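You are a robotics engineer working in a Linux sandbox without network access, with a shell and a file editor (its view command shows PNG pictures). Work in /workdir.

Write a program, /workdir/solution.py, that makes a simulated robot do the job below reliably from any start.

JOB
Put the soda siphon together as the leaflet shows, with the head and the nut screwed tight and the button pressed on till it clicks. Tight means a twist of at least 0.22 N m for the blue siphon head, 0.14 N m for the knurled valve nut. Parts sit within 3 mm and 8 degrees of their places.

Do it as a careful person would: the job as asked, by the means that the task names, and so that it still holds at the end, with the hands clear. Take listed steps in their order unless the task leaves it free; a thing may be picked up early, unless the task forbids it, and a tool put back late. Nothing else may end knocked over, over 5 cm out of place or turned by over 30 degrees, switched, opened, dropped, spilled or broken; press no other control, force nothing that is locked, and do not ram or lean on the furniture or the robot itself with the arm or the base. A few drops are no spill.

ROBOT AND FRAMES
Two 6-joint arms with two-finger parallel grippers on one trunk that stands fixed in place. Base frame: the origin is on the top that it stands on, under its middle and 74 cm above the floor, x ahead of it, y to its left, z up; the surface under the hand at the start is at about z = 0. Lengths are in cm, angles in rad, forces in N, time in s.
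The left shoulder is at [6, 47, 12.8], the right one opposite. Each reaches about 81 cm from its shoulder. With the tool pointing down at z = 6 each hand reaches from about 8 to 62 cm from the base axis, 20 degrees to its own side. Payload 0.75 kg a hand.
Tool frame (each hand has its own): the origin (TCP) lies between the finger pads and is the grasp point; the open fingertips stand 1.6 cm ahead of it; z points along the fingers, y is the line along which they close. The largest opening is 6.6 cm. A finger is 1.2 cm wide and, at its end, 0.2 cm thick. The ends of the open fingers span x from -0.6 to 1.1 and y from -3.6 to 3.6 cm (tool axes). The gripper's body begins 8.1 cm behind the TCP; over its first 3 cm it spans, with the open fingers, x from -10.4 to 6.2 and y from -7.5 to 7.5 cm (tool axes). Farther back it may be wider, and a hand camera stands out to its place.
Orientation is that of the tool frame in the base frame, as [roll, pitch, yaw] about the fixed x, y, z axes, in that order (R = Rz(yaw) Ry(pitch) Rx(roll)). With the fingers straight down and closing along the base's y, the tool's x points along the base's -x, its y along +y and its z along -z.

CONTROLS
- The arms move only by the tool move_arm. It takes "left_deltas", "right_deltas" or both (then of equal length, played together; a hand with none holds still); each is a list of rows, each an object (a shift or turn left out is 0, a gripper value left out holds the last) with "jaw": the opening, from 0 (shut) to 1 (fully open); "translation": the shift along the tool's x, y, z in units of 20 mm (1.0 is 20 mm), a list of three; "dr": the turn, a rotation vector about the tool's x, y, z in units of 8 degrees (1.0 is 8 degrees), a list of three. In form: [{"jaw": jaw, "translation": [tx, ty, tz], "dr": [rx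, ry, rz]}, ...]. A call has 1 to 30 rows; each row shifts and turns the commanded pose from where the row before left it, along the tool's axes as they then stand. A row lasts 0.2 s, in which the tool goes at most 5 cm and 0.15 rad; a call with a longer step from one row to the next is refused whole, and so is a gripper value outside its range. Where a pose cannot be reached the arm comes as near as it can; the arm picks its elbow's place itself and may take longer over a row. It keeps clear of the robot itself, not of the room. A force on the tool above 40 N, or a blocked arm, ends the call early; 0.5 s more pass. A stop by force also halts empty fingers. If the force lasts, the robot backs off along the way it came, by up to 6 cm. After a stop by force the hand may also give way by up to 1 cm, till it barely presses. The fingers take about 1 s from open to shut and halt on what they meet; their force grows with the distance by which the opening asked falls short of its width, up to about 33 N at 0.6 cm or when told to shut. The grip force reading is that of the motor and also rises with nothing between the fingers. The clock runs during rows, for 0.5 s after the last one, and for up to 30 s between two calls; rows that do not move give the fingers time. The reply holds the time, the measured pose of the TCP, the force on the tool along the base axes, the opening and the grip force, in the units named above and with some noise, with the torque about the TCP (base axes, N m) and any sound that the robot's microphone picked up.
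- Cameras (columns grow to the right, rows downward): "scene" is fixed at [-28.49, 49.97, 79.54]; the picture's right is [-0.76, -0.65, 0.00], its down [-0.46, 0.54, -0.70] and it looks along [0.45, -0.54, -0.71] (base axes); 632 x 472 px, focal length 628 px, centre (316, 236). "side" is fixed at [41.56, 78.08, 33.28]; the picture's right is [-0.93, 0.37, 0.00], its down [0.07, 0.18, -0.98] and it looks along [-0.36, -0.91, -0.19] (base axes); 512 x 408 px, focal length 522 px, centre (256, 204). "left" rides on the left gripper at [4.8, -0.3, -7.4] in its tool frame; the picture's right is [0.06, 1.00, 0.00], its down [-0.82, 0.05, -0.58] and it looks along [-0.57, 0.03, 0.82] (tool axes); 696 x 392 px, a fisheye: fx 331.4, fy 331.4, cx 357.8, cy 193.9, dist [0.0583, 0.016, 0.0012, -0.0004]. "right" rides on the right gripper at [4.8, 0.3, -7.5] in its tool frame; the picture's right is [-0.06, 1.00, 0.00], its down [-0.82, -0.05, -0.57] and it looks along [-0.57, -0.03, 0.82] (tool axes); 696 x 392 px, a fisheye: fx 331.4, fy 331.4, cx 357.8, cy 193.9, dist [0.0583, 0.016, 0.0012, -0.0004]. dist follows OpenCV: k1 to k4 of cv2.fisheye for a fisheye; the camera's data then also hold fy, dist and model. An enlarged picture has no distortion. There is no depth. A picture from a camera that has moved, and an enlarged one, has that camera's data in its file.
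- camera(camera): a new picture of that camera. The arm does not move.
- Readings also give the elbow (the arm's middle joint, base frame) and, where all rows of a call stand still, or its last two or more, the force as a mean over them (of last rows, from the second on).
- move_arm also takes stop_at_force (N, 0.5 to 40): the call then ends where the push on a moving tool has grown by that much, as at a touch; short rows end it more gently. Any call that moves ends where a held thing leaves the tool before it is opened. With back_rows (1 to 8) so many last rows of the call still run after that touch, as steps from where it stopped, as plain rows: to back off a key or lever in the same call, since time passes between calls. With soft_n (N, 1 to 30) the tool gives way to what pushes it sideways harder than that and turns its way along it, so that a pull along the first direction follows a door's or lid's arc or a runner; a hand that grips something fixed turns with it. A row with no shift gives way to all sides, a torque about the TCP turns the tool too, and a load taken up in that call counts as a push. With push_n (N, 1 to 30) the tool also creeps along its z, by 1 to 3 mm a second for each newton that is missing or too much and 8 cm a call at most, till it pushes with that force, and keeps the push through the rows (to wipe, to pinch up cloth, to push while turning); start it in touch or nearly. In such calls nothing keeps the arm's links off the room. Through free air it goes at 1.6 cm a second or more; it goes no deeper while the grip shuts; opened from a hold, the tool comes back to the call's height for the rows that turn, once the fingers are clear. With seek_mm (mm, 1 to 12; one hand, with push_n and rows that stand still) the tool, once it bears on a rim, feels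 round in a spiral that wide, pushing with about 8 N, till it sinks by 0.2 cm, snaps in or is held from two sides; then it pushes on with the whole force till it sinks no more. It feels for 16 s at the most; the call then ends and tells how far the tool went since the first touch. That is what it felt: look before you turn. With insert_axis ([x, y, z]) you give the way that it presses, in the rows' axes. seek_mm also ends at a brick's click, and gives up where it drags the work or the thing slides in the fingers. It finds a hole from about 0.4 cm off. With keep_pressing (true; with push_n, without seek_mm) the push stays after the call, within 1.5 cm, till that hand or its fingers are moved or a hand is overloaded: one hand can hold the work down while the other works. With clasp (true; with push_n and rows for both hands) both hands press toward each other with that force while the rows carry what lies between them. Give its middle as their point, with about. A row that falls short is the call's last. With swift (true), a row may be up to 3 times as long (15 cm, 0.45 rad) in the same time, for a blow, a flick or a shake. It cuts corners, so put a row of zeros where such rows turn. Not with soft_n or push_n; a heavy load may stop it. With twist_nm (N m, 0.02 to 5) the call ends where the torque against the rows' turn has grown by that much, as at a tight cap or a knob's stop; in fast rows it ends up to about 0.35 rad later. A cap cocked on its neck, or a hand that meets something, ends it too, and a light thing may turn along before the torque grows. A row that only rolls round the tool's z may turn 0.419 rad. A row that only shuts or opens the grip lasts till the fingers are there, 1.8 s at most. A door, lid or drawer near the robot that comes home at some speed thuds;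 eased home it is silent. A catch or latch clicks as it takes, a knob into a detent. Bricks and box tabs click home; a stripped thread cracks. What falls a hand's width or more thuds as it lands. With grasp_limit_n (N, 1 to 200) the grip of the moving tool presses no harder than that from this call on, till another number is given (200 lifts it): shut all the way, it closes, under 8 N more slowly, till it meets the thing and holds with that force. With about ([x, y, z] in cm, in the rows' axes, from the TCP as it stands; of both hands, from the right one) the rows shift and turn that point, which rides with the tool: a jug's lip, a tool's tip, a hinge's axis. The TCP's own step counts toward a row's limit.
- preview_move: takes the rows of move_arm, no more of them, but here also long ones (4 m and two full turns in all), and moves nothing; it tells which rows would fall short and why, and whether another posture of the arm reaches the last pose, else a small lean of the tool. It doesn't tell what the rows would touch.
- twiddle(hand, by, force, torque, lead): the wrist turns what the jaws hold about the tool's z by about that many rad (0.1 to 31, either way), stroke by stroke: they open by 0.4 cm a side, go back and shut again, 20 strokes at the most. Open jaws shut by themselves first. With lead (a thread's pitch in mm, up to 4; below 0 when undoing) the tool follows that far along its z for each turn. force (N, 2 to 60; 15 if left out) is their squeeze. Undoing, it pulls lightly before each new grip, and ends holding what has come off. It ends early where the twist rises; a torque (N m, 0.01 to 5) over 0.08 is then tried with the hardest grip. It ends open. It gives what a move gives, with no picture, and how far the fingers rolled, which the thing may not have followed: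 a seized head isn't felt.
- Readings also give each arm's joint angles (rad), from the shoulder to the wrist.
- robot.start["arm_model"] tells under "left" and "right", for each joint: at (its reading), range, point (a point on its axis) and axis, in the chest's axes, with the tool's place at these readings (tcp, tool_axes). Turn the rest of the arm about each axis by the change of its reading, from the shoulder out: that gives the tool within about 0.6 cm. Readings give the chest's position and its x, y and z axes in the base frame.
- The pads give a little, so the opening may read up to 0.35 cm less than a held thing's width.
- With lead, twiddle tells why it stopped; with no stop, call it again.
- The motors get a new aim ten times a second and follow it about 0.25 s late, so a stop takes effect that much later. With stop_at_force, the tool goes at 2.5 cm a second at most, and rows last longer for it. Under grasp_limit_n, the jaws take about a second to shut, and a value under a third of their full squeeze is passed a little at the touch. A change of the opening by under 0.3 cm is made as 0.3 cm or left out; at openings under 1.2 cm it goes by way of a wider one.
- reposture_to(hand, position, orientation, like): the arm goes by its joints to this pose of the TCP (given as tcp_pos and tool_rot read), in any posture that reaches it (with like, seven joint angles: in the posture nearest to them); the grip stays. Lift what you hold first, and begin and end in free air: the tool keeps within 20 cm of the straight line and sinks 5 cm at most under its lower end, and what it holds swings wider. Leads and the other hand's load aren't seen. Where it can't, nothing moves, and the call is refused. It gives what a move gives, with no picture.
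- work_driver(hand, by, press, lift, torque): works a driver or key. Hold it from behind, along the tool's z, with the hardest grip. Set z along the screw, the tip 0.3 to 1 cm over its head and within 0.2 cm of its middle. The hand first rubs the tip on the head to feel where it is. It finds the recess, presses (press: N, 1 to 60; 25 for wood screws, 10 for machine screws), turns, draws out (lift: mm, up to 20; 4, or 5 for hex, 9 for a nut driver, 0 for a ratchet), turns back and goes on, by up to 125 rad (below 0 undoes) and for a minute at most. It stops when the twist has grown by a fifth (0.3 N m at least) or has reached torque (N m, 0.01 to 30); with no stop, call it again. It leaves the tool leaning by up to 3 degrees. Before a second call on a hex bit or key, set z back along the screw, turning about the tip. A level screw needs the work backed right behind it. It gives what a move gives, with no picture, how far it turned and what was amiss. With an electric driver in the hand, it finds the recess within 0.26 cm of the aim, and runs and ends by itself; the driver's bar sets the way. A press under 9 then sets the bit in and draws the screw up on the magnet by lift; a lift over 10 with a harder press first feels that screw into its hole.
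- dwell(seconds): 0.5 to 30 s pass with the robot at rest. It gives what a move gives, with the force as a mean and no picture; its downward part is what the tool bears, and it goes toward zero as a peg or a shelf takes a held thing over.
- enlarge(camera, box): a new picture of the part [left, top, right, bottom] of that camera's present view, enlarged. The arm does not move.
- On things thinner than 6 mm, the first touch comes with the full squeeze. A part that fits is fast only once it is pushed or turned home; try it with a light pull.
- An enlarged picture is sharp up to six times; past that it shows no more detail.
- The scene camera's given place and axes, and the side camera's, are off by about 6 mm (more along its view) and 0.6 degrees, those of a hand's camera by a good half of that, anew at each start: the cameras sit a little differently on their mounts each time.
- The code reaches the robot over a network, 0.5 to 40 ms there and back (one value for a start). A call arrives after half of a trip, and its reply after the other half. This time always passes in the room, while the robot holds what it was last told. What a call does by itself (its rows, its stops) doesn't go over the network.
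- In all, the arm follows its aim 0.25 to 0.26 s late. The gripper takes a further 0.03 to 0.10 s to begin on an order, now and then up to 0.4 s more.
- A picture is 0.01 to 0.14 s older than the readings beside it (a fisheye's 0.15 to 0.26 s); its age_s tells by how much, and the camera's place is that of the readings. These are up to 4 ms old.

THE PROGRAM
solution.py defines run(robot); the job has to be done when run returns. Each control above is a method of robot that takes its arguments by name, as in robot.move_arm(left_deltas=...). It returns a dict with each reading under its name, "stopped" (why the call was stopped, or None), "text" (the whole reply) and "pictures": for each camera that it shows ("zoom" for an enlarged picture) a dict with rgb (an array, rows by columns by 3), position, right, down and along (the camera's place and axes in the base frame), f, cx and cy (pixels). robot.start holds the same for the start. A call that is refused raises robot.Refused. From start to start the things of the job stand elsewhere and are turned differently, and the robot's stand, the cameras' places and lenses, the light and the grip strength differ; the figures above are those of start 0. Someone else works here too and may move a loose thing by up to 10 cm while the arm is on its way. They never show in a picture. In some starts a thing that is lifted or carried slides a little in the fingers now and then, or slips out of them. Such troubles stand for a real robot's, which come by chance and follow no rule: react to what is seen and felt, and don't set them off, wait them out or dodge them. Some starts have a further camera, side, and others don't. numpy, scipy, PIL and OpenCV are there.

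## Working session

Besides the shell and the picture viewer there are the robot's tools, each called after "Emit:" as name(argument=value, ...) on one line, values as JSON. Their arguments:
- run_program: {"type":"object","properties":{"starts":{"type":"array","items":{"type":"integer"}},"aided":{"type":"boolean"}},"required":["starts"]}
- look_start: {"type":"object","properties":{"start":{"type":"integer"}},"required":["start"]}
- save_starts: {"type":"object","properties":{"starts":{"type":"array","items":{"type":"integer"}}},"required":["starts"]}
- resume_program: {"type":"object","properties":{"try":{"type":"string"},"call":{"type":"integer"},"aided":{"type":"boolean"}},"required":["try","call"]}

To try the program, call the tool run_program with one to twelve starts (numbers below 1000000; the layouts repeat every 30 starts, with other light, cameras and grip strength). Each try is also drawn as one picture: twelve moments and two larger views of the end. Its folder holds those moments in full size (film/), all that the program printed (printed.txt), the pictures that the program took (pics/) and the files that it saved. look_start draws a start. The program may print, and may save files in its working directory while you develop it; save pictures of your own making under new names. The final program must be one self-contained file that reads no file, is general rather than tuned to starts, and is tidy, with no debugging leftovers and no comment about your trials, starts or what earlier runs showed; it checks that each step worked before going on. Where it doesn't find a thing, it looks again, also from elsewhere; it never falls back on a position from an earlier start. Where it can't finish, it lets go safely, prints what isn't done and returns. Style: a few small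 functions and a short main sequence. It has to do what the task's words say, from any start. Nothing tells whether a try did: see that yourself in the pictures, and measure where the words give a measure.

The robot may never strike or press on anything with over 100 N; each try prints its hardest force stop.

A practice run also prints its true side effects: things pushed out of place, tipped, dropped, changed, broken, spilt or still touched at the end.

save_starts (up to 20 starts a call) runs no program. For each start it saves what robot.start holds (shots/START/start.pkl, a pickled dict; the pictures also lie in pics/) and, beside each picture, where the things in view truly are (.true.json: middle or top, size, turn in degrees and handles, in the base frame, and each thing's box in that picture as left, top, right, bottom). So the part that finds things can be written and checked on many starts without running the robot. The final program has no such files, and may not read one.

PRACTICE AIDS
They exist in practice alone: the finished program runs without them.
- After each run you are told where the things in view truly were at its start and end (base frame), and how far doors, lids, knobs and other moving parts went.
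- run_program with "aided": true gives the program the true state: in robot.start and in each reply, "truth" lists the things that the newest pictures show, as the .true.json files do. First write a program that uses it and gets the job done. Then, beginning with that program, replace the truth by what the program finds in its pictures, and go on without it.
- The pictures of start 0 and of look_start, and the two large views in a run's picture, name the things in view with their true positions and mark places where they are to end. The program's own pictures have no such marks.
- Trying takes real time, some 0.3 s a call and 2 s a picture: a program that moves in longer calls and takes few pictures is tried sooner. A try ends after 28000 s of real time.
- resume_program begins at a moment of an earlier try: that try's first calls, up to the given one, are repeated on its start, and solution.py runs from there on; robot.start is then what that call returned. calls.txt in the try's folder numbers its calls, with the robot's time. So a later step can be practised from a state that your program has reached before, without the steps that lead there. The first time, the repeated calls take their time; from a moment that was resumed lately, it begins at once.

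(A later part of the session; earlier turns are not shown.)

```bash
cd /workdir && wc -l src/* && cat b.sh && cat ed.py && ls dev runs | head -100
```

```text
  158 src/01_kinematics.py
  218 src/02_arm.py
   77 src/03_view.py
   92 src/04_calibrate.py
  259 src/05_shapes.py
   69 src/06_finding.py
  135 src/07_routes.py
  480 src/08_handling.py
  275 src/09_fitting.py
   24 src/10_main.py
 1787 total
#!/bin/bash
# dev build: src/0*.py + harness + experiment
cd /workdir; cat src/[01]*.py dev/harness.py "$@" > solution.py; python3 -m py_compile solution.py
def sub(f,a,b):
    f='/workdir/src/'+f; import glob; f=glob.glob(f+'*')[0]
    s=open(f).read(); assert s.count(a)==1,(f,a,s.count(a)); open(f,'w').write(s.replace(a,b))
def between(f,a,b,new):
    "replace from the start of a up to the start of b"
    import glob; f=glob.glob('/workdir/src/'+f+'*')[0]
    s=open(f).read(); assert s.count(a)==1,(f,a,s.count(a)); i=s.index(a); j=len(s) if b is None else s.index(b,i+1); open(f,'w').write(s[:i]+new+s[j:])
dev:
cal9.py
cam.py
common.py
cont.py
e1.py
e2.py
e20.py
e21.py
e22.py
e23.py
e24.py
e25.py
e26.py
e27.py
e3.py
e4.py
e5.py
e6.py
e7.py
e8.py
exp_base.py
full.py
harness.py
kin.py
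seal.py

runs:
003_start10
004_start10
005_start10
006_start10
006_start9
007_start17
007_start4
007_start9
008_start2
008_start9
009_start9
010_start9
011_start9
012_start32
012_start33
012_start35
012_start37
012_start43
012_start46
012_start48
012_start52
012_start53
012_start55
012_start57
012_start59
013_start48
014_start48
015_start48
016_start48
017_start48
018_start48
019_start48
020_start48
021_start48
022_start60
022_start61
022_start62
022_start63
023_start60
024_start60
025_start64
025_start65
025_start66
025_start67
025_start68
025_start69
026_start70
026_start71
026_start72
026_start73
026_start74
026_start86
027_start73
028_start75
028_start76
028_start77
028_start79
028_start80
028_start82
029_start76
```

```bash
cd /workdir && cat src/09_fitting.py
```

```text
# ---------------------------------------------------------------- fitting the parts onto the bottle

SIGHT_OFFSETS = {"tube": (0.0, 1.5), "head": (2.9, 3.0), "pin": (1.8, 2.5)}  # how far short of and above the stack
ENTERED = {"tube": 1.85, "seal": 19.0, "head": 17.2, "pin": 20.55, "nut": 22.25, "button": 24.8}  # once lower than this
RESTS = dict(SEATS, head=16.9, nut=21.87, button=24.0)  # where a part rests before it is screwed or pressed home
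THREADS = {"head": (0.3, 0.22), "nut": (0.15, 0.14)}  # pitch, and twist in N m
TAMPING = {"tube": (16.5, 1.8, (8, 16)), "seal": (0.9, 1.8, (16, 22, 28)), "head": (6.6, 1.6, (6,)), "nut": (1.7, 1.4, (6,)),
           "button": (1.65, 0.8, (14, 20, 25, 29))}  # height of the face to press on, opening, forces to try
TIPS = np.array([0.2, 0.0, 1.6])


def carrying_pose(held, point, heading):
    """The tool's pose that has the part in it upright, with the middle of its underside at a point."""
    R = pointing(heading, upright_lean(held))
    return point - R @ held.p, R


def measure_stack(bench, blockers):
    """Notes where the top of the stack is, as the main hand sees it from close by."""
    stack = bench.parts["bottle"]
    seen = refit(bench.main.zoom(*focus(stack)), stack, blockers)
    log("stack", P.n, seen.p, seen.p - stack.p, round(seen.quality, 2), terr(seen), [(k, round(v, 2), P.truth[k]["foot_top_z"][0], P.truth[k]["tilt"]) for k, v in list(stack.layers.items())[-1:]], P.truth["bottle"]["yaw"])
    if seen.quality < 0.3:
        find(bench, "bottle")
        raise Trouble("the bottle has been moved")
    stack.p = at_height(seen.p, bench.rise)


def sighting_pose(held, stack, heading):
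    short, above = SIGHT_OFFSETS.get(held.name, (2.8, 3.0))
    return carrying_pose(held, stack.top + above * UP - short * pointing(heading)[:, 0], heading)


def fitting_heading(bench):
    """The heading in which the main hand sets its part on; a screw part starts with the wrist wound back."""
    arm, stack, held = bench.main, bench.parts["bottle"], bench.main.held
    for swivel in (2.7, 2.4, 2.1, 1.8, 1.5) * (held.name in THREADS) + (0.4, 0.9, -0.9, 1.4, -1.4, 1.9, -1.9, 2.4, -2.4):
        heading = bearing(stack.p - SHOULDER[arm.side]) + swivel
        poses = sighting_pose(held, stack, heading), carrying_pose(held, stack.at(SEATS[held.name]), heading)
        if all(clearance(arm, posture(arm.side, *pose), bench.balls(without="bottle")) > 0.5 for pose in poses):
            return heading
    raise Trouble(f"the main arm can't hold the {held.name} over the bottle")


def measure_held(arm):
    """Notes how the part lies in the hand; it may have slid there."""
    (p, R), part, fingers = arm.pose, arm.carried, Fingers(arm)
    view = arm.zoom(part.middle, 3 + part.height * 0.7 + part.shape.radius)
    if part.name == "seal":
        fingers.opening = 2 * part.shape.radius - 0.15
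        view.unsquash(p, R[:, 1], arm.opening / fingers.opening)
    swing = 0.04 if part.name in IN_BLOCK else 0.015
    steady, slid = (fit(view, part, loose(shift, tilt, R), [fingers], p + R @ PADS)
                    for shift, tilt in (([0.2, 0.08, 0.12], [0.015, swing, 0]), ([0.4, 0.08, 0.5], [0.03, 0.2, 0])))
    part = slid if slid.quality > max(steady.quality + 0.12, 0.52) else steady
    log("held", part.name, P.n, in_hand(part, p, R).p, in_hand(part, p, R).axis, "was", arm.held.p, arm.held.axis, round(steady.quality, 2), round(slid.quality, 2), terr(part))
    if part.quality < 0.4:
        raise Trouble(f"the {part.name} is not to be seen in the hand")
    arm.held = in_hand(part, p, R)


def sight(bench, heading):
    """Brings the part in the main hand near the top of the stack, and measures both from that one standpoint."""
    arm = bench.main
    bench.travel(arm, *sighting_pose(arm.held, bench.parts["bottle"], heading), speed=10)
    measure_held(arm)
    measure_stack(bench, [Fingers(arm), arm.carried])


def carried_level(bench):
    """How high over the bottle's foot the main hand has its part."""
    return bench.main.carried.p[2] - bench.rise


def twist(arm, angle, push):
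    """Turns the part in the hand clockwise about its axis, along its thread, while pushing on it with this force."""
    (p, R), path = forward(arm.side, arm.goal), [arm.goal]
    p = at_height(p, arm.pose[0][2])
    pivot = p + R @ (arm.held.p * [1, 0, 1])
    pitch = THREADS[arm.held.name][0] if arm.held.name in THREADS else 0.0
    for a in np.linspace(0, angle, int(angle / 0.14) + 2)[1:]:
        T = about_z(-a)
        path.append(inverse(arm.side, pivot + T @ (p - pivot) - pitch * a / (2 * np.pi) * UP, T @ R, path[-1]))
    arm.bear_down(push, path[1:])
    log(f"[{P.n}] twist {angle:.2f} {arm.carried.p} j5 {arm.q[5]:.2f} tilt {np.degrees(np.arccos(-arm.pose[1][2, 2])):.1f} push {push} F {arm.reply[arm.side + '_force']} M {arm.torque:.2f} lag {10.4 * HANDED[arm.side] * (arm.goal[5] - arm.q[5]):.2f} o {arm.opening}")


def lower(bench, point, heading):
    """Lowers the part in the main hand from over a point, with a twist where it catches; tells whether it went in."""
    arm, name = bench.main, bench.main.held.name
    push = 6 if name == "seal" else 8

    def bears(level):
        return arm.press(push, carrying_pose(arm.held, at_height(point, level), heading)[0][2])

    arm.line(*carrying_pose(arm.held, point + 0.6 * UP, heading), speed=4)
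    arm.settle(0.06, 4)
    show(arm, "above")
    if name == "tube" and not bears(point[2] - 1.0):
        arm.line(*carrying_pose(arm.held, at_height(point, SEATS[name] + 1.0), heading), speed=5)
    for angle in (0.4, 0.4, 0):
        if not bears(SEATS[name] - 0.8):
            raise Trouble(f"the {name} finds nothing under it")
        log("bears at %.2f" % arm.carried.p[2], P.truth[name]["foot_top_z"], P.truth[name]["tilt"], T(name) - T("bottle"))
        if name == "seal":
            measure_held(arm)
        if carried_level(bench) < ENTERED[name]:
            return True
        if angle:
            twist(arm, angle, 7)
    return False


def mate(bench):
    """Sets the part in the main hand into or onto the stack, feeling round for the place if it catches."""
    arm, stack, name = bench.main, bench.parts["bottle"], bench.main.held.name
    heading, ways = fitting_heading(bench), circle(UP, 8)
    for offset in (0 * UP, *0.15 * ways[[0, 4, 2, 6]], *0.27 * ways[[1, 5, 3, 7]]):
        sight(bench, heading)
        if lower(bench, stack.top + offset, heading):
            stack.layers[name] = carried_level(bench) if name == "seal" else RESTS[name]
            if name in THREADS:
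                stroke(bench, name, [])
            return unhand(bench)
        arm.ease_off()
    raise Trouble(f"the {name} does not go on")


def unhand(bench):
    """Lets go of the part on the stack, and notes where that has left the stack and the spout."""
    arm, stack = bench.main, bench.parts["bottle"]
    stack.p = at_height(arm.carried.p, bench.rise)
    if arm.held.name == "head":
        bench.spout = unit(arm.carried.spout * [1, 1, 0])
    let_go(arm, stack.height + 4 - arm.pose[0][2])


def look_down(bench, heading):
    """Brings the empty main hand over the stack, and measures where the stack stands."""
    arm, stack = bench.main, bench.parts["bottle"]
    name = list(stack.layers)[-1]
    top = Part(name, stack.at(stack.layers[name]))
    p, R = grip_pose(top, heading, 0)
    bench.travel(arm, at_height(p, max(p[2] + 5, stack.height + 3)), R)
    measure_stack(bench, [Fingers(arm)])


def stroke(bench, name, twists):
    """Screws the part in the main hand on as far as the wrist turns; tells whether it is tight. Near the end, an
    ever firmer push keeps the bottle from turning along. `twists` gathers the readings of all strokes."""
    arm, layers, (pitch, tight) = bench.main, bench.parts["bottle"].layers, THREADS[name]
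    arm.ease_off()
    while (room := 2.85 - HANDED[arm.side] * arm.goal[5]) > 0.1 and carried_level(bench) > layers[name] - 0.55:
        drag = np.median([0.08] + [reading for reading in twists if reading < 0.15])
        hard = sum(reading > drag + 0.1 for reading in twists)
        free = layers[name] - SEATS[name] > 0.5 * pitch
        angle = min(room, 1.25 if free else 0.2 if twists and twists[-1] > drag + 0.1 else 0.4)
        twist(arm, angle, 8 if free else min(3 + 50 * tight + 1.5 * hard, 21))
        layers[name] = max(layers[name] - pitch * angle / (2 * np.pi), SEATS[name])
        twists.append(arm.torque)
        if arm.torque - drag > tight + 0.07 and not free:
            return True
    return False


def tighten(bench, name):
    """Grips a screw part anew and turns it, till it is tight."""
    arm, stack, twists = bench.main, bench.parts["bottle"], []
    for _ in range(8):
        headings = bearing(stack.p - SHOULDER[arm.side]) + np.arange(2.75, 0, -0.1)
        heading = next(h for h in headings if name != "head" or abs(pointing(h)[:, 1] @ bench.spout) < 0.45)
        look_down(bench, heading)
        part = Part(name, stack.at(stack.layers[name]), spout=bench.spout if name == "head" else None)
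        grip(arm, part, *grip_pose(part, heading, 0))
        tight = stroke(bench, name, twists)
        unhand(bench)
        if tight:
            stack.layers[name] = SEATS[name]
            return
    raise Trouble(f"the {name} does not get tight")


def tamp(bench, name):
    """Presses on the top part with the fingertips, and checks by their height, and the button's click, that it is
    home. The height at which they feel it is the reference for the next part."""
    arm, stack, (face, width, forces) = bench.main, bench.parts["bottle"], TAMPING[name]
    heading, tolerance = bearing(stack.p - SHOULDER[arm.side]) + 0.4, 0.45 if name == "tube" else 0.25
    look_down(bench, heading)
    R, level = pointing(heading), stack.at(SEATS[name] + face)[2] + TIPS[2]
    arm.line(stack.at(stack.layers[name] + face + 1.4) - R @ TIPS, R, width=width)
    arm.settle(0.08, 3)
    touches = arm.press(7, level - 0.6)
    for force in forces:
        if touches:
            arm.shove(force)
        proud = arm.pose[0][2] - level
        home = abs(proud) < tolerance and (name != "button" or "snap" in arm.heard)
        log("tamp", name, "miss %.2f" % proud, P.truth[name]["foot_top_z"], P.truth[name]["tilt"], T(name) - T("bottle"), "rise %.2f" % bench.rise)
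        if home:
            break
    arm.ease_off()
    arm.line(arm.pose[0] + 3.5 * UP)
    arm.jaws(OPEN)
    if proud < -0.5 and name not in THREADS:
        bench.parts[name] = Part(name, at_height(stack.p, 0))
        del stack.layers[name]
    if not home:
        raise Trouble(f"the {name} is not home")
    stack.layers[name] = SEATS[name]
    bench.rise += proud * (1.0 if name == "tube" else 0.5)


def install(bench, name):
    """Does a step of the leaflet. The first is to stand the bottle within easy reach."""
    if name == "bottle":
        if not bench.parts["head"].quality:
            find(bench, "head")
        bring(bench, name)
    if name not in bench.parts["bottle"].layers:
        if bench.main.held is None:
            fetch(bench, name)
        checkpoint(bench, name + "_held")
        bench.main.heard = ""
        mate(bench)
        checkpoint(bench, name + "_on")
    if name in THREADS:
        tighten(bench, name)
    if name in TAMPING:
        tamp(bench, name)


def free(bench, arm):
    """Empties a hand: notes where a part was lost, leaves one on the stack, or puts it back."""
    stack = bench.parts.get("bottle")
    if arm.held is not None and arm.jaws(0) < 0.25:
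        lost, arm.held = arm.carried, None
        if stack is not None and apart(lost.p, stack.p) < 0.4 and lost.p[2] < stack.height + 1:
            stack.layers.setdefault(lost.name, RESTS[lost.name])
        else:
            bench.parts[lost.name] = settled(lost)
    if arm.held is None:
        if arm.opening < OPEN - 0.3:
            let_go(arm, 0.0)
    elif stack is not None and arm.held.name in stack.layers:
        unhand(bench)
    else:
        put_back(bench, arm)


def recover(bench):
    """Frees the hands after a mishap; a part from the block is kept while it can still be fitted."""
    for arm in bench.arms:
        keep = arm is bench.main and arm.held is not None and arm.held.name in IN_BLOCK and arm.opening > 0.25
        if not keep or not within_reach(bench, bench.parts["bottle"]):
            free(bench, arm)
    stack = bench.parts["bottle"]
    if "head" not in stack.layers and not within_reach(bench, stack):
        bring(bench, "bottle")


def persist(bench, name):
    """Fits a part, and tries again after a mishap; tells whether that worked."""
    for attempt in range(8):
        try:
            if attempt:
                recover(bench)
            checkpoint(bench, name + str(attempt))
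            install(bench, name)
            return True
        except Trouble as trouble:
            print(trouble)
            log("TROUBLE", P.n, trouble, {k: (v["centre"], v["tilt"]) for k, v in P.truth.items()})
    return False
```

```bash
cd /workdir && cat src/08_handling.py src/10_main.py
```

```text
# ---------------------------------------------------------------- looking, picking up and putting down

SEATS = {"bottle": 0.0, "tube": 1.5, "seal": 17.95, "head": 16.0, "pin": 20.2, "nut": 21.4, "button": 23.87}
GRIP_HEIGHT = {"bottle": 16.2, "tube": 17.45, "seal": 0.72, "head": 1.35, "pin": 3.7, "nut": 1.1, "button": 0.95}
GRIP_WIDTH = {"bottle": 3.5, "tube": 1.2, "seal": 2.6, "head": 4.8, "pin": 0.6, "nut": 3.1, "button": 2.6}
PADS = np.array([0.0, 0.0, 1.0])  # where a part is gripped, tool frame
IN_BLOCK = {"tube": 0.4, "pin": 4.0}  # heights at which these stand in their block
LYING = {"tube": (1.51, 0.5), "seal": (1.57, 1.5), "head": (1.83, 3.1), "pin": (1.57, 0.56), "nut": (1.57, 1.56),
         "button": (1.57, 1.3)}  # tilt, and height of the underside's middle
RIGHTING_LEANS = (-0.72, 0.92)  # as far as the tool can lean close above the table
TABLE = Plan(0.5, (-10, -42), (46, 42))
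COLOURS = {"tube": "pale", "seal": "red", "head": "blue", "pin": "brass", "nut": "pale", "button": "red"}


class Bench:
    """The two arms, and what is known of the things on the table."""

    def __init__(self, robot):
        self.arms = [Arm(robot, side) for side in SHOULDER]
        self.main, self.helper = self.arms
        self.fixtures = np.vstack([MAST, PLINTHS])
        self.parts = {}
        self.spout = None  # the way it points, once the head is on
        self.rise = 0.0  # how much higher than it should be the main hand feels the stack
        self.slack = 0.0  # by how much the things are taken to be larger
        self.misses = []  # the last grips that came to nothing: side, place, tool's axes

    def other(self, arm):
        return self.arms[1 - self.arms.index(arm)]

    def imagined(self, without=None, slack=0.0):
        """A copy to plan with, that lacks a part or takes all things to be larger."""
        trial = copy.copy(self)
        trial.parts = {name: part for name, part in self.parts.items() if name != without}
        trial.slack += slack
        return trial

    def balls(self, without=None):
        balls = [part.balls() for name, part in self.parts.items() if name != without]
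        return np.vstack([self.fixtures, *balls]) + [0, 0, 0, self.slack]

    def back_off(self, arm):
        """Takes a hand straight out from among things: up with a part in it, otherwise back along the fingers."""
        (p, R), balls = forward(arm.side, arm.goal), self.balls()
        if clearance(arm, arm.goal, balls, arm.held) < 0.3:
            ends = p + np.arange(22)[:, None] * (-R[:, 2] if arm.held is None else UP)
            gaps = [clearance(arm, inverse(arm.side, end, R), balls, arm.held) for end in ends]
            arm.line(ends[np.argmax(np.minimum(gaps, 1.0))], speed=6)

    def move(self, arm, p, R, speed):
        self.back_off(arm)
        arm.follow(route(arm, p, R, np.vstack([self.balls(), arm_balls(self.other(arm))]), speed) or [arm.goal])

    def park(self, arm):
        if np.abs(arm.goal - PARK).max() > 0.01:
            self.move(arm, *forward(arm.side, PARK), 14)

    def travel(self, arm, p, R, speed=14):
        self.park(self.other(arm))
        self.move(arm, p, R, speed)
        arm.reposture(arm.aim)


def sweep(arm):
    """Pictures of the table from high up, with the joints in widely different postures."""
    views = []
    for q in SURVEY:
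        arm.follow(arm.swing_path(arm.goal, q))
        arm.send([arm.aim])
        views.append(arm.look())
    arm.follow(arm.swing_path(arm.goal, PARK))
    learn_colours(arm, views)
    return views


def survey(bench):
    """Calibrates both arms, finds all things roughly, and makes the arm nearer to the dip tube the main one."""
    for arm in bench.arms:
        arm.reposture(arm.aim)
        arm.follow(arm.swing_path(arm.goal, PARK))
    views = [view for arm in bench.arms for view in sweep(arm)]
    calibrate(bench.arms, views)
    for name, looks in LOOKS.items():
        places = open_places(bench, views, name, looks, TABLE)
        if not places:
            raise Trouble(f"the {name} is not to be seen")
        bench.parts[name] = Part(name, at_height(places[0], IN_BLOCK.get(name, 0.0)))
    tube, pin = bench.parts["tube"].p, bench.parts["pin"].p
    bench.fixtures = np.vstack([MAST, PLINTHS, leaflet_balls(views), block_balls(tube, pin)])
    bench.main, bench.helper = sorted(bench.arms, key=lambda arm: apart(SHOULDER[arm.side], tube))
    bench.main.wall, bench.helper.wall = np.inf, table_end(views, bench.helper.side)


def open_places(bench, views, name, looks, plan):
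    """The likeliest places of a part where nothing else stands, the best first."""
    others = [(part.middle, part.shape.radius + SHAPES[name].radius) for part in bench.parts.values() if part.name != name]
    return [place for place, likeness in likely_places(views, looks, plan, 6)
            if likeness > 0.01 and all(apart(place, middle) > 0.8 * room for middle, room in others)
            and np.all(np.linalg.norm(bench.fixtures[:, :3] - place - UP, axis=1) > 0.8 * bench.fixtures[:, 3])]


def resting_poses(part, place):
    """The ways in which a part may stand or lie at a place; the first is the usual one."""
    name = part.name
    in_block = name in IN_BLOCK and place[2] > 3
    if in_block or name not in IN_BLOCK:
        yield Part(name, at_height(place, IN_BLOCK.get(name, 0.0)), layers=part.layers)
    if name in ("nut", "button"):
        yield Part(name, at_height(place, part.height), -UP)
    if name in LYING and not in_block:
        tilt, z = LYING[name]
        for heading in np.arange(12) * np.pi / 6:
            axis = about_z(heading) @ about_y(tilt) @ UP
            yield Part(name, at_height(place - (0.92 if name == "tube" else 0.42) * part.height * axis, z), axis)


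def focus(part):
    """The point to enlarge round, and how widely."""
    if part.name in ("bottle", "tube"):
        return part.at(part.height - 1.5), 7.0
    return part.middle, 2.5 + 1.3 * max(part.height, 2 * part.shape.radius)


def refit(view, part, blockers, shift=0.5, swivel=0.1):
    """Fits a part that rests somewhere near where it is thought to."""
    freedom = loose([shift, shift, 0.1], [0.03, 0.03, swivel]) if part.lying else loose([shift, shift, 0.04])
    return fit(view, part, freedom, blockers, focus(part)[0])


def confirmed(view, part, least_quality):
    """Whether a fitted part is really there, by its edges and its colour."""
    if part.quality < least_quality or part.name not in COLOURS:
        return part.quality >= least_quality
    inside = [part.at(z) + 0.7 * r * circle(part.axis, 6) for r, z in part.shape.corners if r > 0]
    tinted = np.dstack([colour(view, COLOURS[part.name]), np.ones(view.rgb.shape[:2], np.float32)])
    tint, shown = view.sample(tinted, np.array(inside)).sum(axis=(0, 1))
    return tint > 0.35 * shown


def find_spout(view, part):
    """The way the head's spout points: that in which the picture is the most like steel."""
    ways = circle(part.axis, 72)
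    lines = np.array([part.spout_line(way) for way in ways])
    steel = view.sample(colour(view, "pale") * view.arm.unhidden, lines).mean(axis=1) * (lines[..., 2].min(axis=1) > 0)
    return ways[np.argmax(ndimage.gaussian_filter1d(steel, 1.5, mode="wrap"))]


def viewpoint(bench, point, wanted_distance, wanted_swivel):
    """A hand and a pose from which it looks down on a point, as nearly as wanted as there is room for. A hand with
    a part in it does the looking itself, and keeps that part above the point."""
    options, balls = [], bench.balls()
    arms = [arm for arm in bench.arms if arm.held is not None] or bench.arms
    for arm, swivel, lean, distance in itertools.product(arms, np.arange(-3, 4) * 0.8, (0, -0.4, 0.4), (11, 16, 22)):
        R = pointing(bearing(point - SHOULDER[arm.side]) + swivel, lean)
        p = point - R @ [-0.2 * distance, 0, distance]
        sight = segment_distance(balls[:, :3], p + R @ [4.8, 0, -7.4], point) - balls[:, 3]
        hidden = (sight < 1.5) & (np.hypot(*(balls[:, :2] - point[:2]).T) > 5)
        low = arm.held is not None and arm.held.moved(R, p).lowest < point[2] + 3
        if not low and not hidden.any() and clearance(arm, posture(arm.side, p, R), balls) > 2:
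            effort = (abs(swivel - wanted_swivel) / 2 + abs(distance - wanted_distance) / 10 + 2 * abs(lean)
                      + max(apart(point, SHOULDER[arm.side]) - 45, 0) / 5 + 0.5 * (arm is bench.helper))
            options.append((effort, arm, p, R))
    return min(options, key=lambda option: option[0])[1:] if options else None


def identify(bench, view, guesses):
    """The best of the guesses at a part, fitted to a view; None unless it is really there, clear of the other parts."""
    others = [part for name, part in bench.parts.items() if name != guesses[0].name]
    fits = [refit(view, guess, [Fingers(view.arm), *others], 0.7, 0.2) for guess in guesses]
    log("find", guesses[0].name, P.n, guesses[0].p, [(float(round(f.quality, 2)), float(round(f.tilt, 1))) for f in sorted(fits, key=lambda f: -f.quality)[:3]])
    best = max(fits, key=lambda part: part.quality + 0.05 * (part.tilt < 0.5))
    taken = any(np.linalg.norm(other.middle - best.middle) < 1.0 for other in others)
    return best if confirmed(view, best, 0.5 if best.lying else 0.4) and not taken else None


def look_for(bench, name, point):
    """Looks closely at a point and round about it; returns the part as it stands or lies there, or None."""
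    for wanted in ((11, 0.0), (22, 1.6), (16, -1.6)):
        standpoint = viewpoint(bench, point, *wanted)
        if standpoint is None:
            break
        arm = standpoint[0]
        bench.travel(*standpoint)
        wide, near = arm.look(), Plan(0.4, point[:2] - 14, point[:2] + 14)
        for place in [point] + open_places(bench, [wide], name, CLOSE_LOOKS[name], near)[:2]:
            guesses = list(resting_poses(bench.parts[name], place))
            part = identify(bench, arm.zoom(*focus(guesses[0])), guesses)
            if part:
                log("found", name, part.p, part.axis, round(part.quality, 2), terr(part))
                if "head" in part.layers:
                    bench.spout = find_spout(wide, part)
                    part.spout = bench.spout if name == "head" else None
                return part
    return None


def overview(bench):
    """New pictures of the whole table, by the empty hands, from above the highest stack."""
    views = []
    for arm, q in itertools.product(bench.arms, SURVEY):
        if arm.held is None:
            bench.travel(arm, *stance_pose(arm.side, raised(arm.side, stance(arm.side, *forward(arm.side, q)), 31)))
            views.append(arm.look())
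    return views


def search_points(bench, name):
    """Where to look for a part: at its last place, and then wherever new pictures of the whole table suggest."""
    yield focus(bench.parts[name])[0]
    for place in open_places(bench, overview(bench), name, FALLEN_LOOKS[name], TABLE)[:3]:
        yield focus(next(resting_poses(bench.parts[name], place)))[0]


def find(bench, name):
    """Notes where a part is now, and returns it."""
    for point in search_points(bench, name):
        part = look_for(bench, name, point)
        if part is not None:
            bench.parts[name] = part
            return part
    raise Trouble(f"the {name} is not to be found")


def grip_pose(part, heading, lean):
    R, point = pointing(heading, lean), part.at(GRIP_HEIGHT[part.name])
    dip = 0.6 * (np.cos(lean) + abs(np.sin(lean)))  # of the fingertips below that point
    z = max(point[2] + (dip - 0.6) * (part.tilt < 0.5), dip + 0.12)
    return at_height(point, z) - R @ PADS, R


def standoff(part):
    """From how far back along the fingers a part is approached."""
    return 8.5 if part.name == "head" else 5.0


def lift(part):
    """How far a part is raised to get it off the table or out of its block."""
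    return (6.5 if part.name == "tube" else 3.0) * UP


def best_heading(bench, arm, part, lean):
    """The heading in which the arm best takes a part at this lean; None if there is no room for any."""
    outward, balls, options = bearing(part.p - SHOULDER[arm.side]), bench.balls(without=part.name), []
    if part.lying:
        headings = [bearing(part.axis) + turn for turn in (0, np.pi)
                    if lean not in RIGHTING_LEANS or lean * np.cos(turn) < 0]
    else:
        headings = [heading for heading in outward + np.arange(-18, 19) * np.pi / 20
                    if part.spout is None or abs(pointing(heading)[:, 1] @ part.spout) < 0.4]
    for heading in headings:
        p, R = grip_pose(part, heading, lean)
        gap = np.inf
        for shift in (0, 3 * UP, -standoff(part) / 2 * R[:, 2], -standoff(part) * R[:, 2]):
            if gap > 0.35:
                gap = min(gap, clearance(arm, posture(arm.side, p + shift, R, part.name == "bottle"), balls))
        missed = any(side == arm.side and apart(place, p) < 1 and np.abs(axes - R).max() < 0.25 for side, place, axes in bench.misses)
        if gap > 0.35 and not missed:
            options.append((min(gap, 2.5) - 0.3 * abs(wrap(heading - outward)), heading))
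    return max(options)[1] if options else None


def in_hand(part, p, R):
    return part.moved(R.T, -R.T @ p)


def upright_lean(held):
    """The lean of the tool at which the part in it is upright."""
    return np.arctan2(-held.axis[0], -held.axis[2])


def grip(arm, part, p, R):
    arm.line(p, R, speed=4)
    arm.settle(0.1, 3)
    show(arm, "at grip")
    arm.squeeze = 12 if part.name == "seal" else 200
    if abs(arm.jaws(0) - GRIP_WIDTH[part.name]) > 0.45:
        raise Trouble(f"the fingers missed the {part.name}")
    show(arm, "gripped")
    held = in_hand(part, *arm.pose)
    arm.held = held.moved(np.eye(3), [0, -held.at(GRIP_HEIGHT[part.name])[1], 0])


def pick(bench, arm, name, heading, lean):
    """Takes a part up, looking at it again on the way down."""
    part = seen = bench.parts[name]
    p, R = grip_pose(part, heading, lean)
    bench.travel(arm, p - standoff(part) * R[:, 2], R)
    for last in (False, True):
        view = arm.zoom(*focus(seen))
        seen = refit(view, seen.moved(np.eye(3), (part.p - seen.p) * UP), [Fingers(arm)], 0.4)
        log("pick", name, P.n, arm.side, round(heading, 2), lean, seen.p, seen.p - part.p, round(seen.quality, 2), terr(seen))
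        if not confirmed(view, seen, 0.3 if name == "bottle" else 0.4):
            raise Trouble(f"the {name} is no longer where it was")
        swivel = wrap(bearing(seen.axis) - bearing(part.axis)) if part.lying else 0
        p, R = grip_pose(seen, heading + swivel, lean)
        if not last:
            arm.line(p - standoff(part) / 2 * R[:, 2], R, speed=6)
            arm.send([arm.aim])
    bench.misses = bench.misses[-1:] + [(arm.side, p, R)]
    grip(arm, seen, p, R)
    bench.misses = []
    arm.load, arm.source = 5.5 if name == "bottle" else 0.0, (bench.parts.pop(name).moved(np.eye(3), seen.p - part.p), R)
    arm.line(p + lift(part), speed=4)
    show(arm, "lifted")


def let_go(arm, back):
    """Opens the hand where it is, and draws it back along the fingers."""
    arm.ease_off()
    arm.held = None
    arm.jaws(OPEN)
    p, R = arm.pose
    arm.line(p - back * R[:, 2])


def settled(part):
    """The part as it comes to rest when let go on the table."""
    spout = None if part.spout is None else unit(part.spout * [1, 1, 0])
    return part if part.tilt > 0.5 else Part(part.name, at_height(part.p, IN_BLOCK.get(part.name, 0.0)), UP, part.layers, spout)


def put(bench, arm, p, R):
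    held = arm.held
    bench.travel(arm, p + lift(held), R, speed=10)
    arm.line(p + 0.5 * UP, speed=4)
    arm.load = 0.0
    arm.press(7, p[2] - 0.1)
    show(arm, "put")
    bench.parts[held.name] = settled(arm.carried)
    let_go(arm, standoff(held))


def put_back(bench, arm):
    part, R = arm.source
    put(bench, arm, part.p - R @ arm.held.p, R)


def leans(part):
    """The leans at which a part may be taken to be moved."""
    if part.tilt < 0.5:
        return 0, 0.3, -0.3, 0.55, -0.55
    return (*RIGHTING_LEANS, 0, 0.35, -0.35, 0.65, -0.65) if part.lying else RIGHTING_LEANS


def fitting_leans(part):
    """The leans at which a part may be taken to be fitted. The parts from the block can't be stood up on the table."""
    if part.tilt < 0.5:
        return (0,)
    return RIGHTING_LEANS[1:] if part.name in IN_BLOCK else ()


def takeable(bench, part, arms, leans):
    return any(best_heading(bench, arm, part, lean) is not None for lean in leans for arm in arms)


def accessible(bench, part):
    """Whether some hand gets at a part; a part in the block is left to the main hand."""
    if part.name in IN_BLOCK and not part.lying:
        return takeable(bench, part, [bench.main], [0])
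    return takeable(bench, part, bench.arms, leans(part))


def within_reach(bench, bottle):
    """Whether the main hand can work and turn over the bottle."""
    farthest = 41 if "tube" in bottle.layers else 35
    return 25 < apart(bottle.p, SHOULDER[bench.main.side]) < farthest and apart(bottle.p, (-3, 0)) > 16.5


def ready(bench, part):
    """Whether the main arm can take a part to fit it. The bottle has to be within reach instead,
    and to leave room for each other part to be taken when its turn comes."""
    if part.name != "bottle":
        return takeable(bench, part, [bench.main], fitting_leans(part))
    if not within_reach(bench, part):
        return False
    trial = bench.imagined()
    stack = trial.parts["bottle"] = Part("bottle", part.p, layers=part.layers)
    for name in [name for name in SEATS if name in trial.parts][1:]:
        if not accessible(trial, trial.parts[name]) and accessible(trial.imagined(without="bottle"), trial.parts[name]):
            return False
        stack.layers[trial.parts.pop(name).name] = SEATS[name]
    return True


def unreadiness(bench, part):
    """0 for a part that is ready, or can be stood up, with room to spare; 0.4 if just so; otherwise 1."""
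    rightable = part.lying and part.name not in IN_BLOCK
    for slack, grade in ((1.0, 0.0), (0.25, 0.4)):
        trial = bench.imagined(slack=slack)
        if ready(trial, part) or rightable and takeable(trial, part, bench.arms, RIGHTING_LEANS):
            return grade
    return 1.0


def spot_faults(bench, part, spots):
    """How ill each spot suits a part: by crowding, by lying off the main arm's best range, and by being far."""
    balls = bench.balls(without=part.name)
    balls = balls[balls[:, 2] - balls[:, 3] < 6]
    room = (np.linalg.norm(spots[:, None, :2] - balls[:, :2], axis=-1) - balls[:, 3]).min(axis=1)
    reach, way, middle = (np.linalg.norm((spots - point)[:, :2], axis=1)
                          for point in (SHOULDER[bench.main.side], part.p, [17, 0, 0]))
    if part.name == "bottle":
        faults = np.maximum(11 - room, 0) + np.maximum(np.abs(reach - 31) - 3, 0) + 0.6 * np.maximum(19 - middle, 0)
        return faults + 0.05 * way + 100 * (room < 6.3)
    needed = 6.5 if part.name == "head" else 4.0
    return np.maximum(needed + 3 - room, 0) + np.maximum(np.abs(reach - 38) - 10, 0) + 0.2 * way + 100 * (room < needed)


def setting_poses(bench, arm, held, spot, lean):
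    """The poses in which the arm has room to set what it holds down on a spot, at this lean."""
    balls = bench.balls(without=held.name)
    for swivel in sorted(np.arange(-5, 6) * 0.5, key=abs):
        R = pointing(bearing(spot - SHOULDER[arm.side]) + swivel, lean)
        turned = held.moved(R, 0)
        p = at_height(spot - turned.middle, -turned.lowest)
        if all(clearance(arm, posture(arm.side, p + shift, R, held.name == "bottle"), balls) > 1
               for shift in (0, 3 * UP, -standoff(held) * R[:, 2])):
            yield p, R


def best_move(bench, part):
    """The best way to set a part down so that it is ready, or nearer to being so: the arm, its grip and last pose."""
    spots = Plan(1.5, (2, -36), (28, 37)).level(0.0).reshape(-1, 3)
    faults, best, tested = spot_faults(bench, part, spots), (np.inf,), {}
    for lean, arm in itertools.product(leans(part), bench.arms):
        heading = best_heading(bench, arm, part, lean)
        if heading is None:
            continue
        pose = grip_pose(part, heading, lean)
        held, gap = in_hand(part, *pose), clearance(arm, posture(arm.side, *pose), bench.balls(without=part.name))
        end_lean = np.clip(upright_lean(held), *RIGHTING_LEANS)
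        lying = abs(end_lean - upright_lean(held)) > 0.25 or part.name in IN_BLOCK
        reach = np.linalg.norm((spots - SHOULDER[arm.side])[:, :2], axis=1)
        costs = faults + np.maximum(reach - 47, 0) + 3 * abs(lean) + 6 * max(1.2 - gap, 0) + 40 * lying
        for k in np.argsort(costs)[:150]:
            if costs[k] >= best[0]:
                break
            for p, R in itertools.islice(setting_poses(bench, arm, held, spots[k], lean if lying and part.lying else end_lean), 1 + 10 * lying):
                if lying or (k, lying) not in tested:
                    tested[k, lying] = unreadiness(bench, settled(held.moved(R, p)))
                cost = costs[k] + tested[k, lying] * (20 + 20 * (apart(spots[k], part.middle) < 5))
                best = min(best, (cost, arm, (heading, lean), (p, R)), key=lambda move: move[0])
    if len(best) == 1:
        raise Trouble(f"neither arm has room to move the {part.name}")
    return best[1:]


def shift(bench, part):
    """Moves a part to a better place. Where no hand gets at it, moves what is in the way, or else cuts it fine."""
    if not accessible(bench, part):
        obstacles = [other for name, other in bench.parts.items()
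                     if other is not part and name not in IN_BLOCK and "head" not in list(other.layers)[1:]
                     and accessible(bench.imagined(without=name), part) and accessible(bench, other)]
        if obstacles:
            part = find(bench, obstacles[-1].name)
    arm, hold, pose = best_move(bench if accessible(bench, part) else bench.imagined(slack=-0.7), part)
    log("move", part.name, arm.side, hold, pose[0], stance(arm.side, *pose))
    pick(bench, arm, part.name, *hold)
    put(bench, arm, *pose)


def bring(bench, name):
    """Finds a part, and moves it till it stands ready for the main arm."""
    for attempt in range(5):
        part = find(bench, name)
        if name != "bottle":
            done = ready(bench, part)
        else:
            done = within_reach(bench, part) if attempt else unreadiness(bench, part) == 0
        if done:
            return part
        shift(bench, part)
    raise Trouble(f"the {name} can't be brought to the main arm")


def fetch(bench, name):
    part = bring(bench, name)
    lean = fitting_leans(part)[0]
    pick(bench, bench.main, name, best_heading(bench, bench.main, part, lean), lean)



# ---------------------------------------------------------------- the job

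def stand_down(bench):
    """Sets down what a hand still holds, and takes both hands away."""
    for arm in bench.arms:
        try:
            free(bench, arm)
            bench.park(arm)
        except Trouble as trouble:
            print(trouble)


def run(robot):
    bench, undone = Bench(robot), list(SEATS)
    try:
        survey(bench)
        while undone and persist(bench, undone[0]):
            del undone[0]
    except Trouble as trouble:
        print(trouble)
    stand_down(bench)
    print("Not done: " + ", ".join(undone) if undone else "The siphon is put together.")
```

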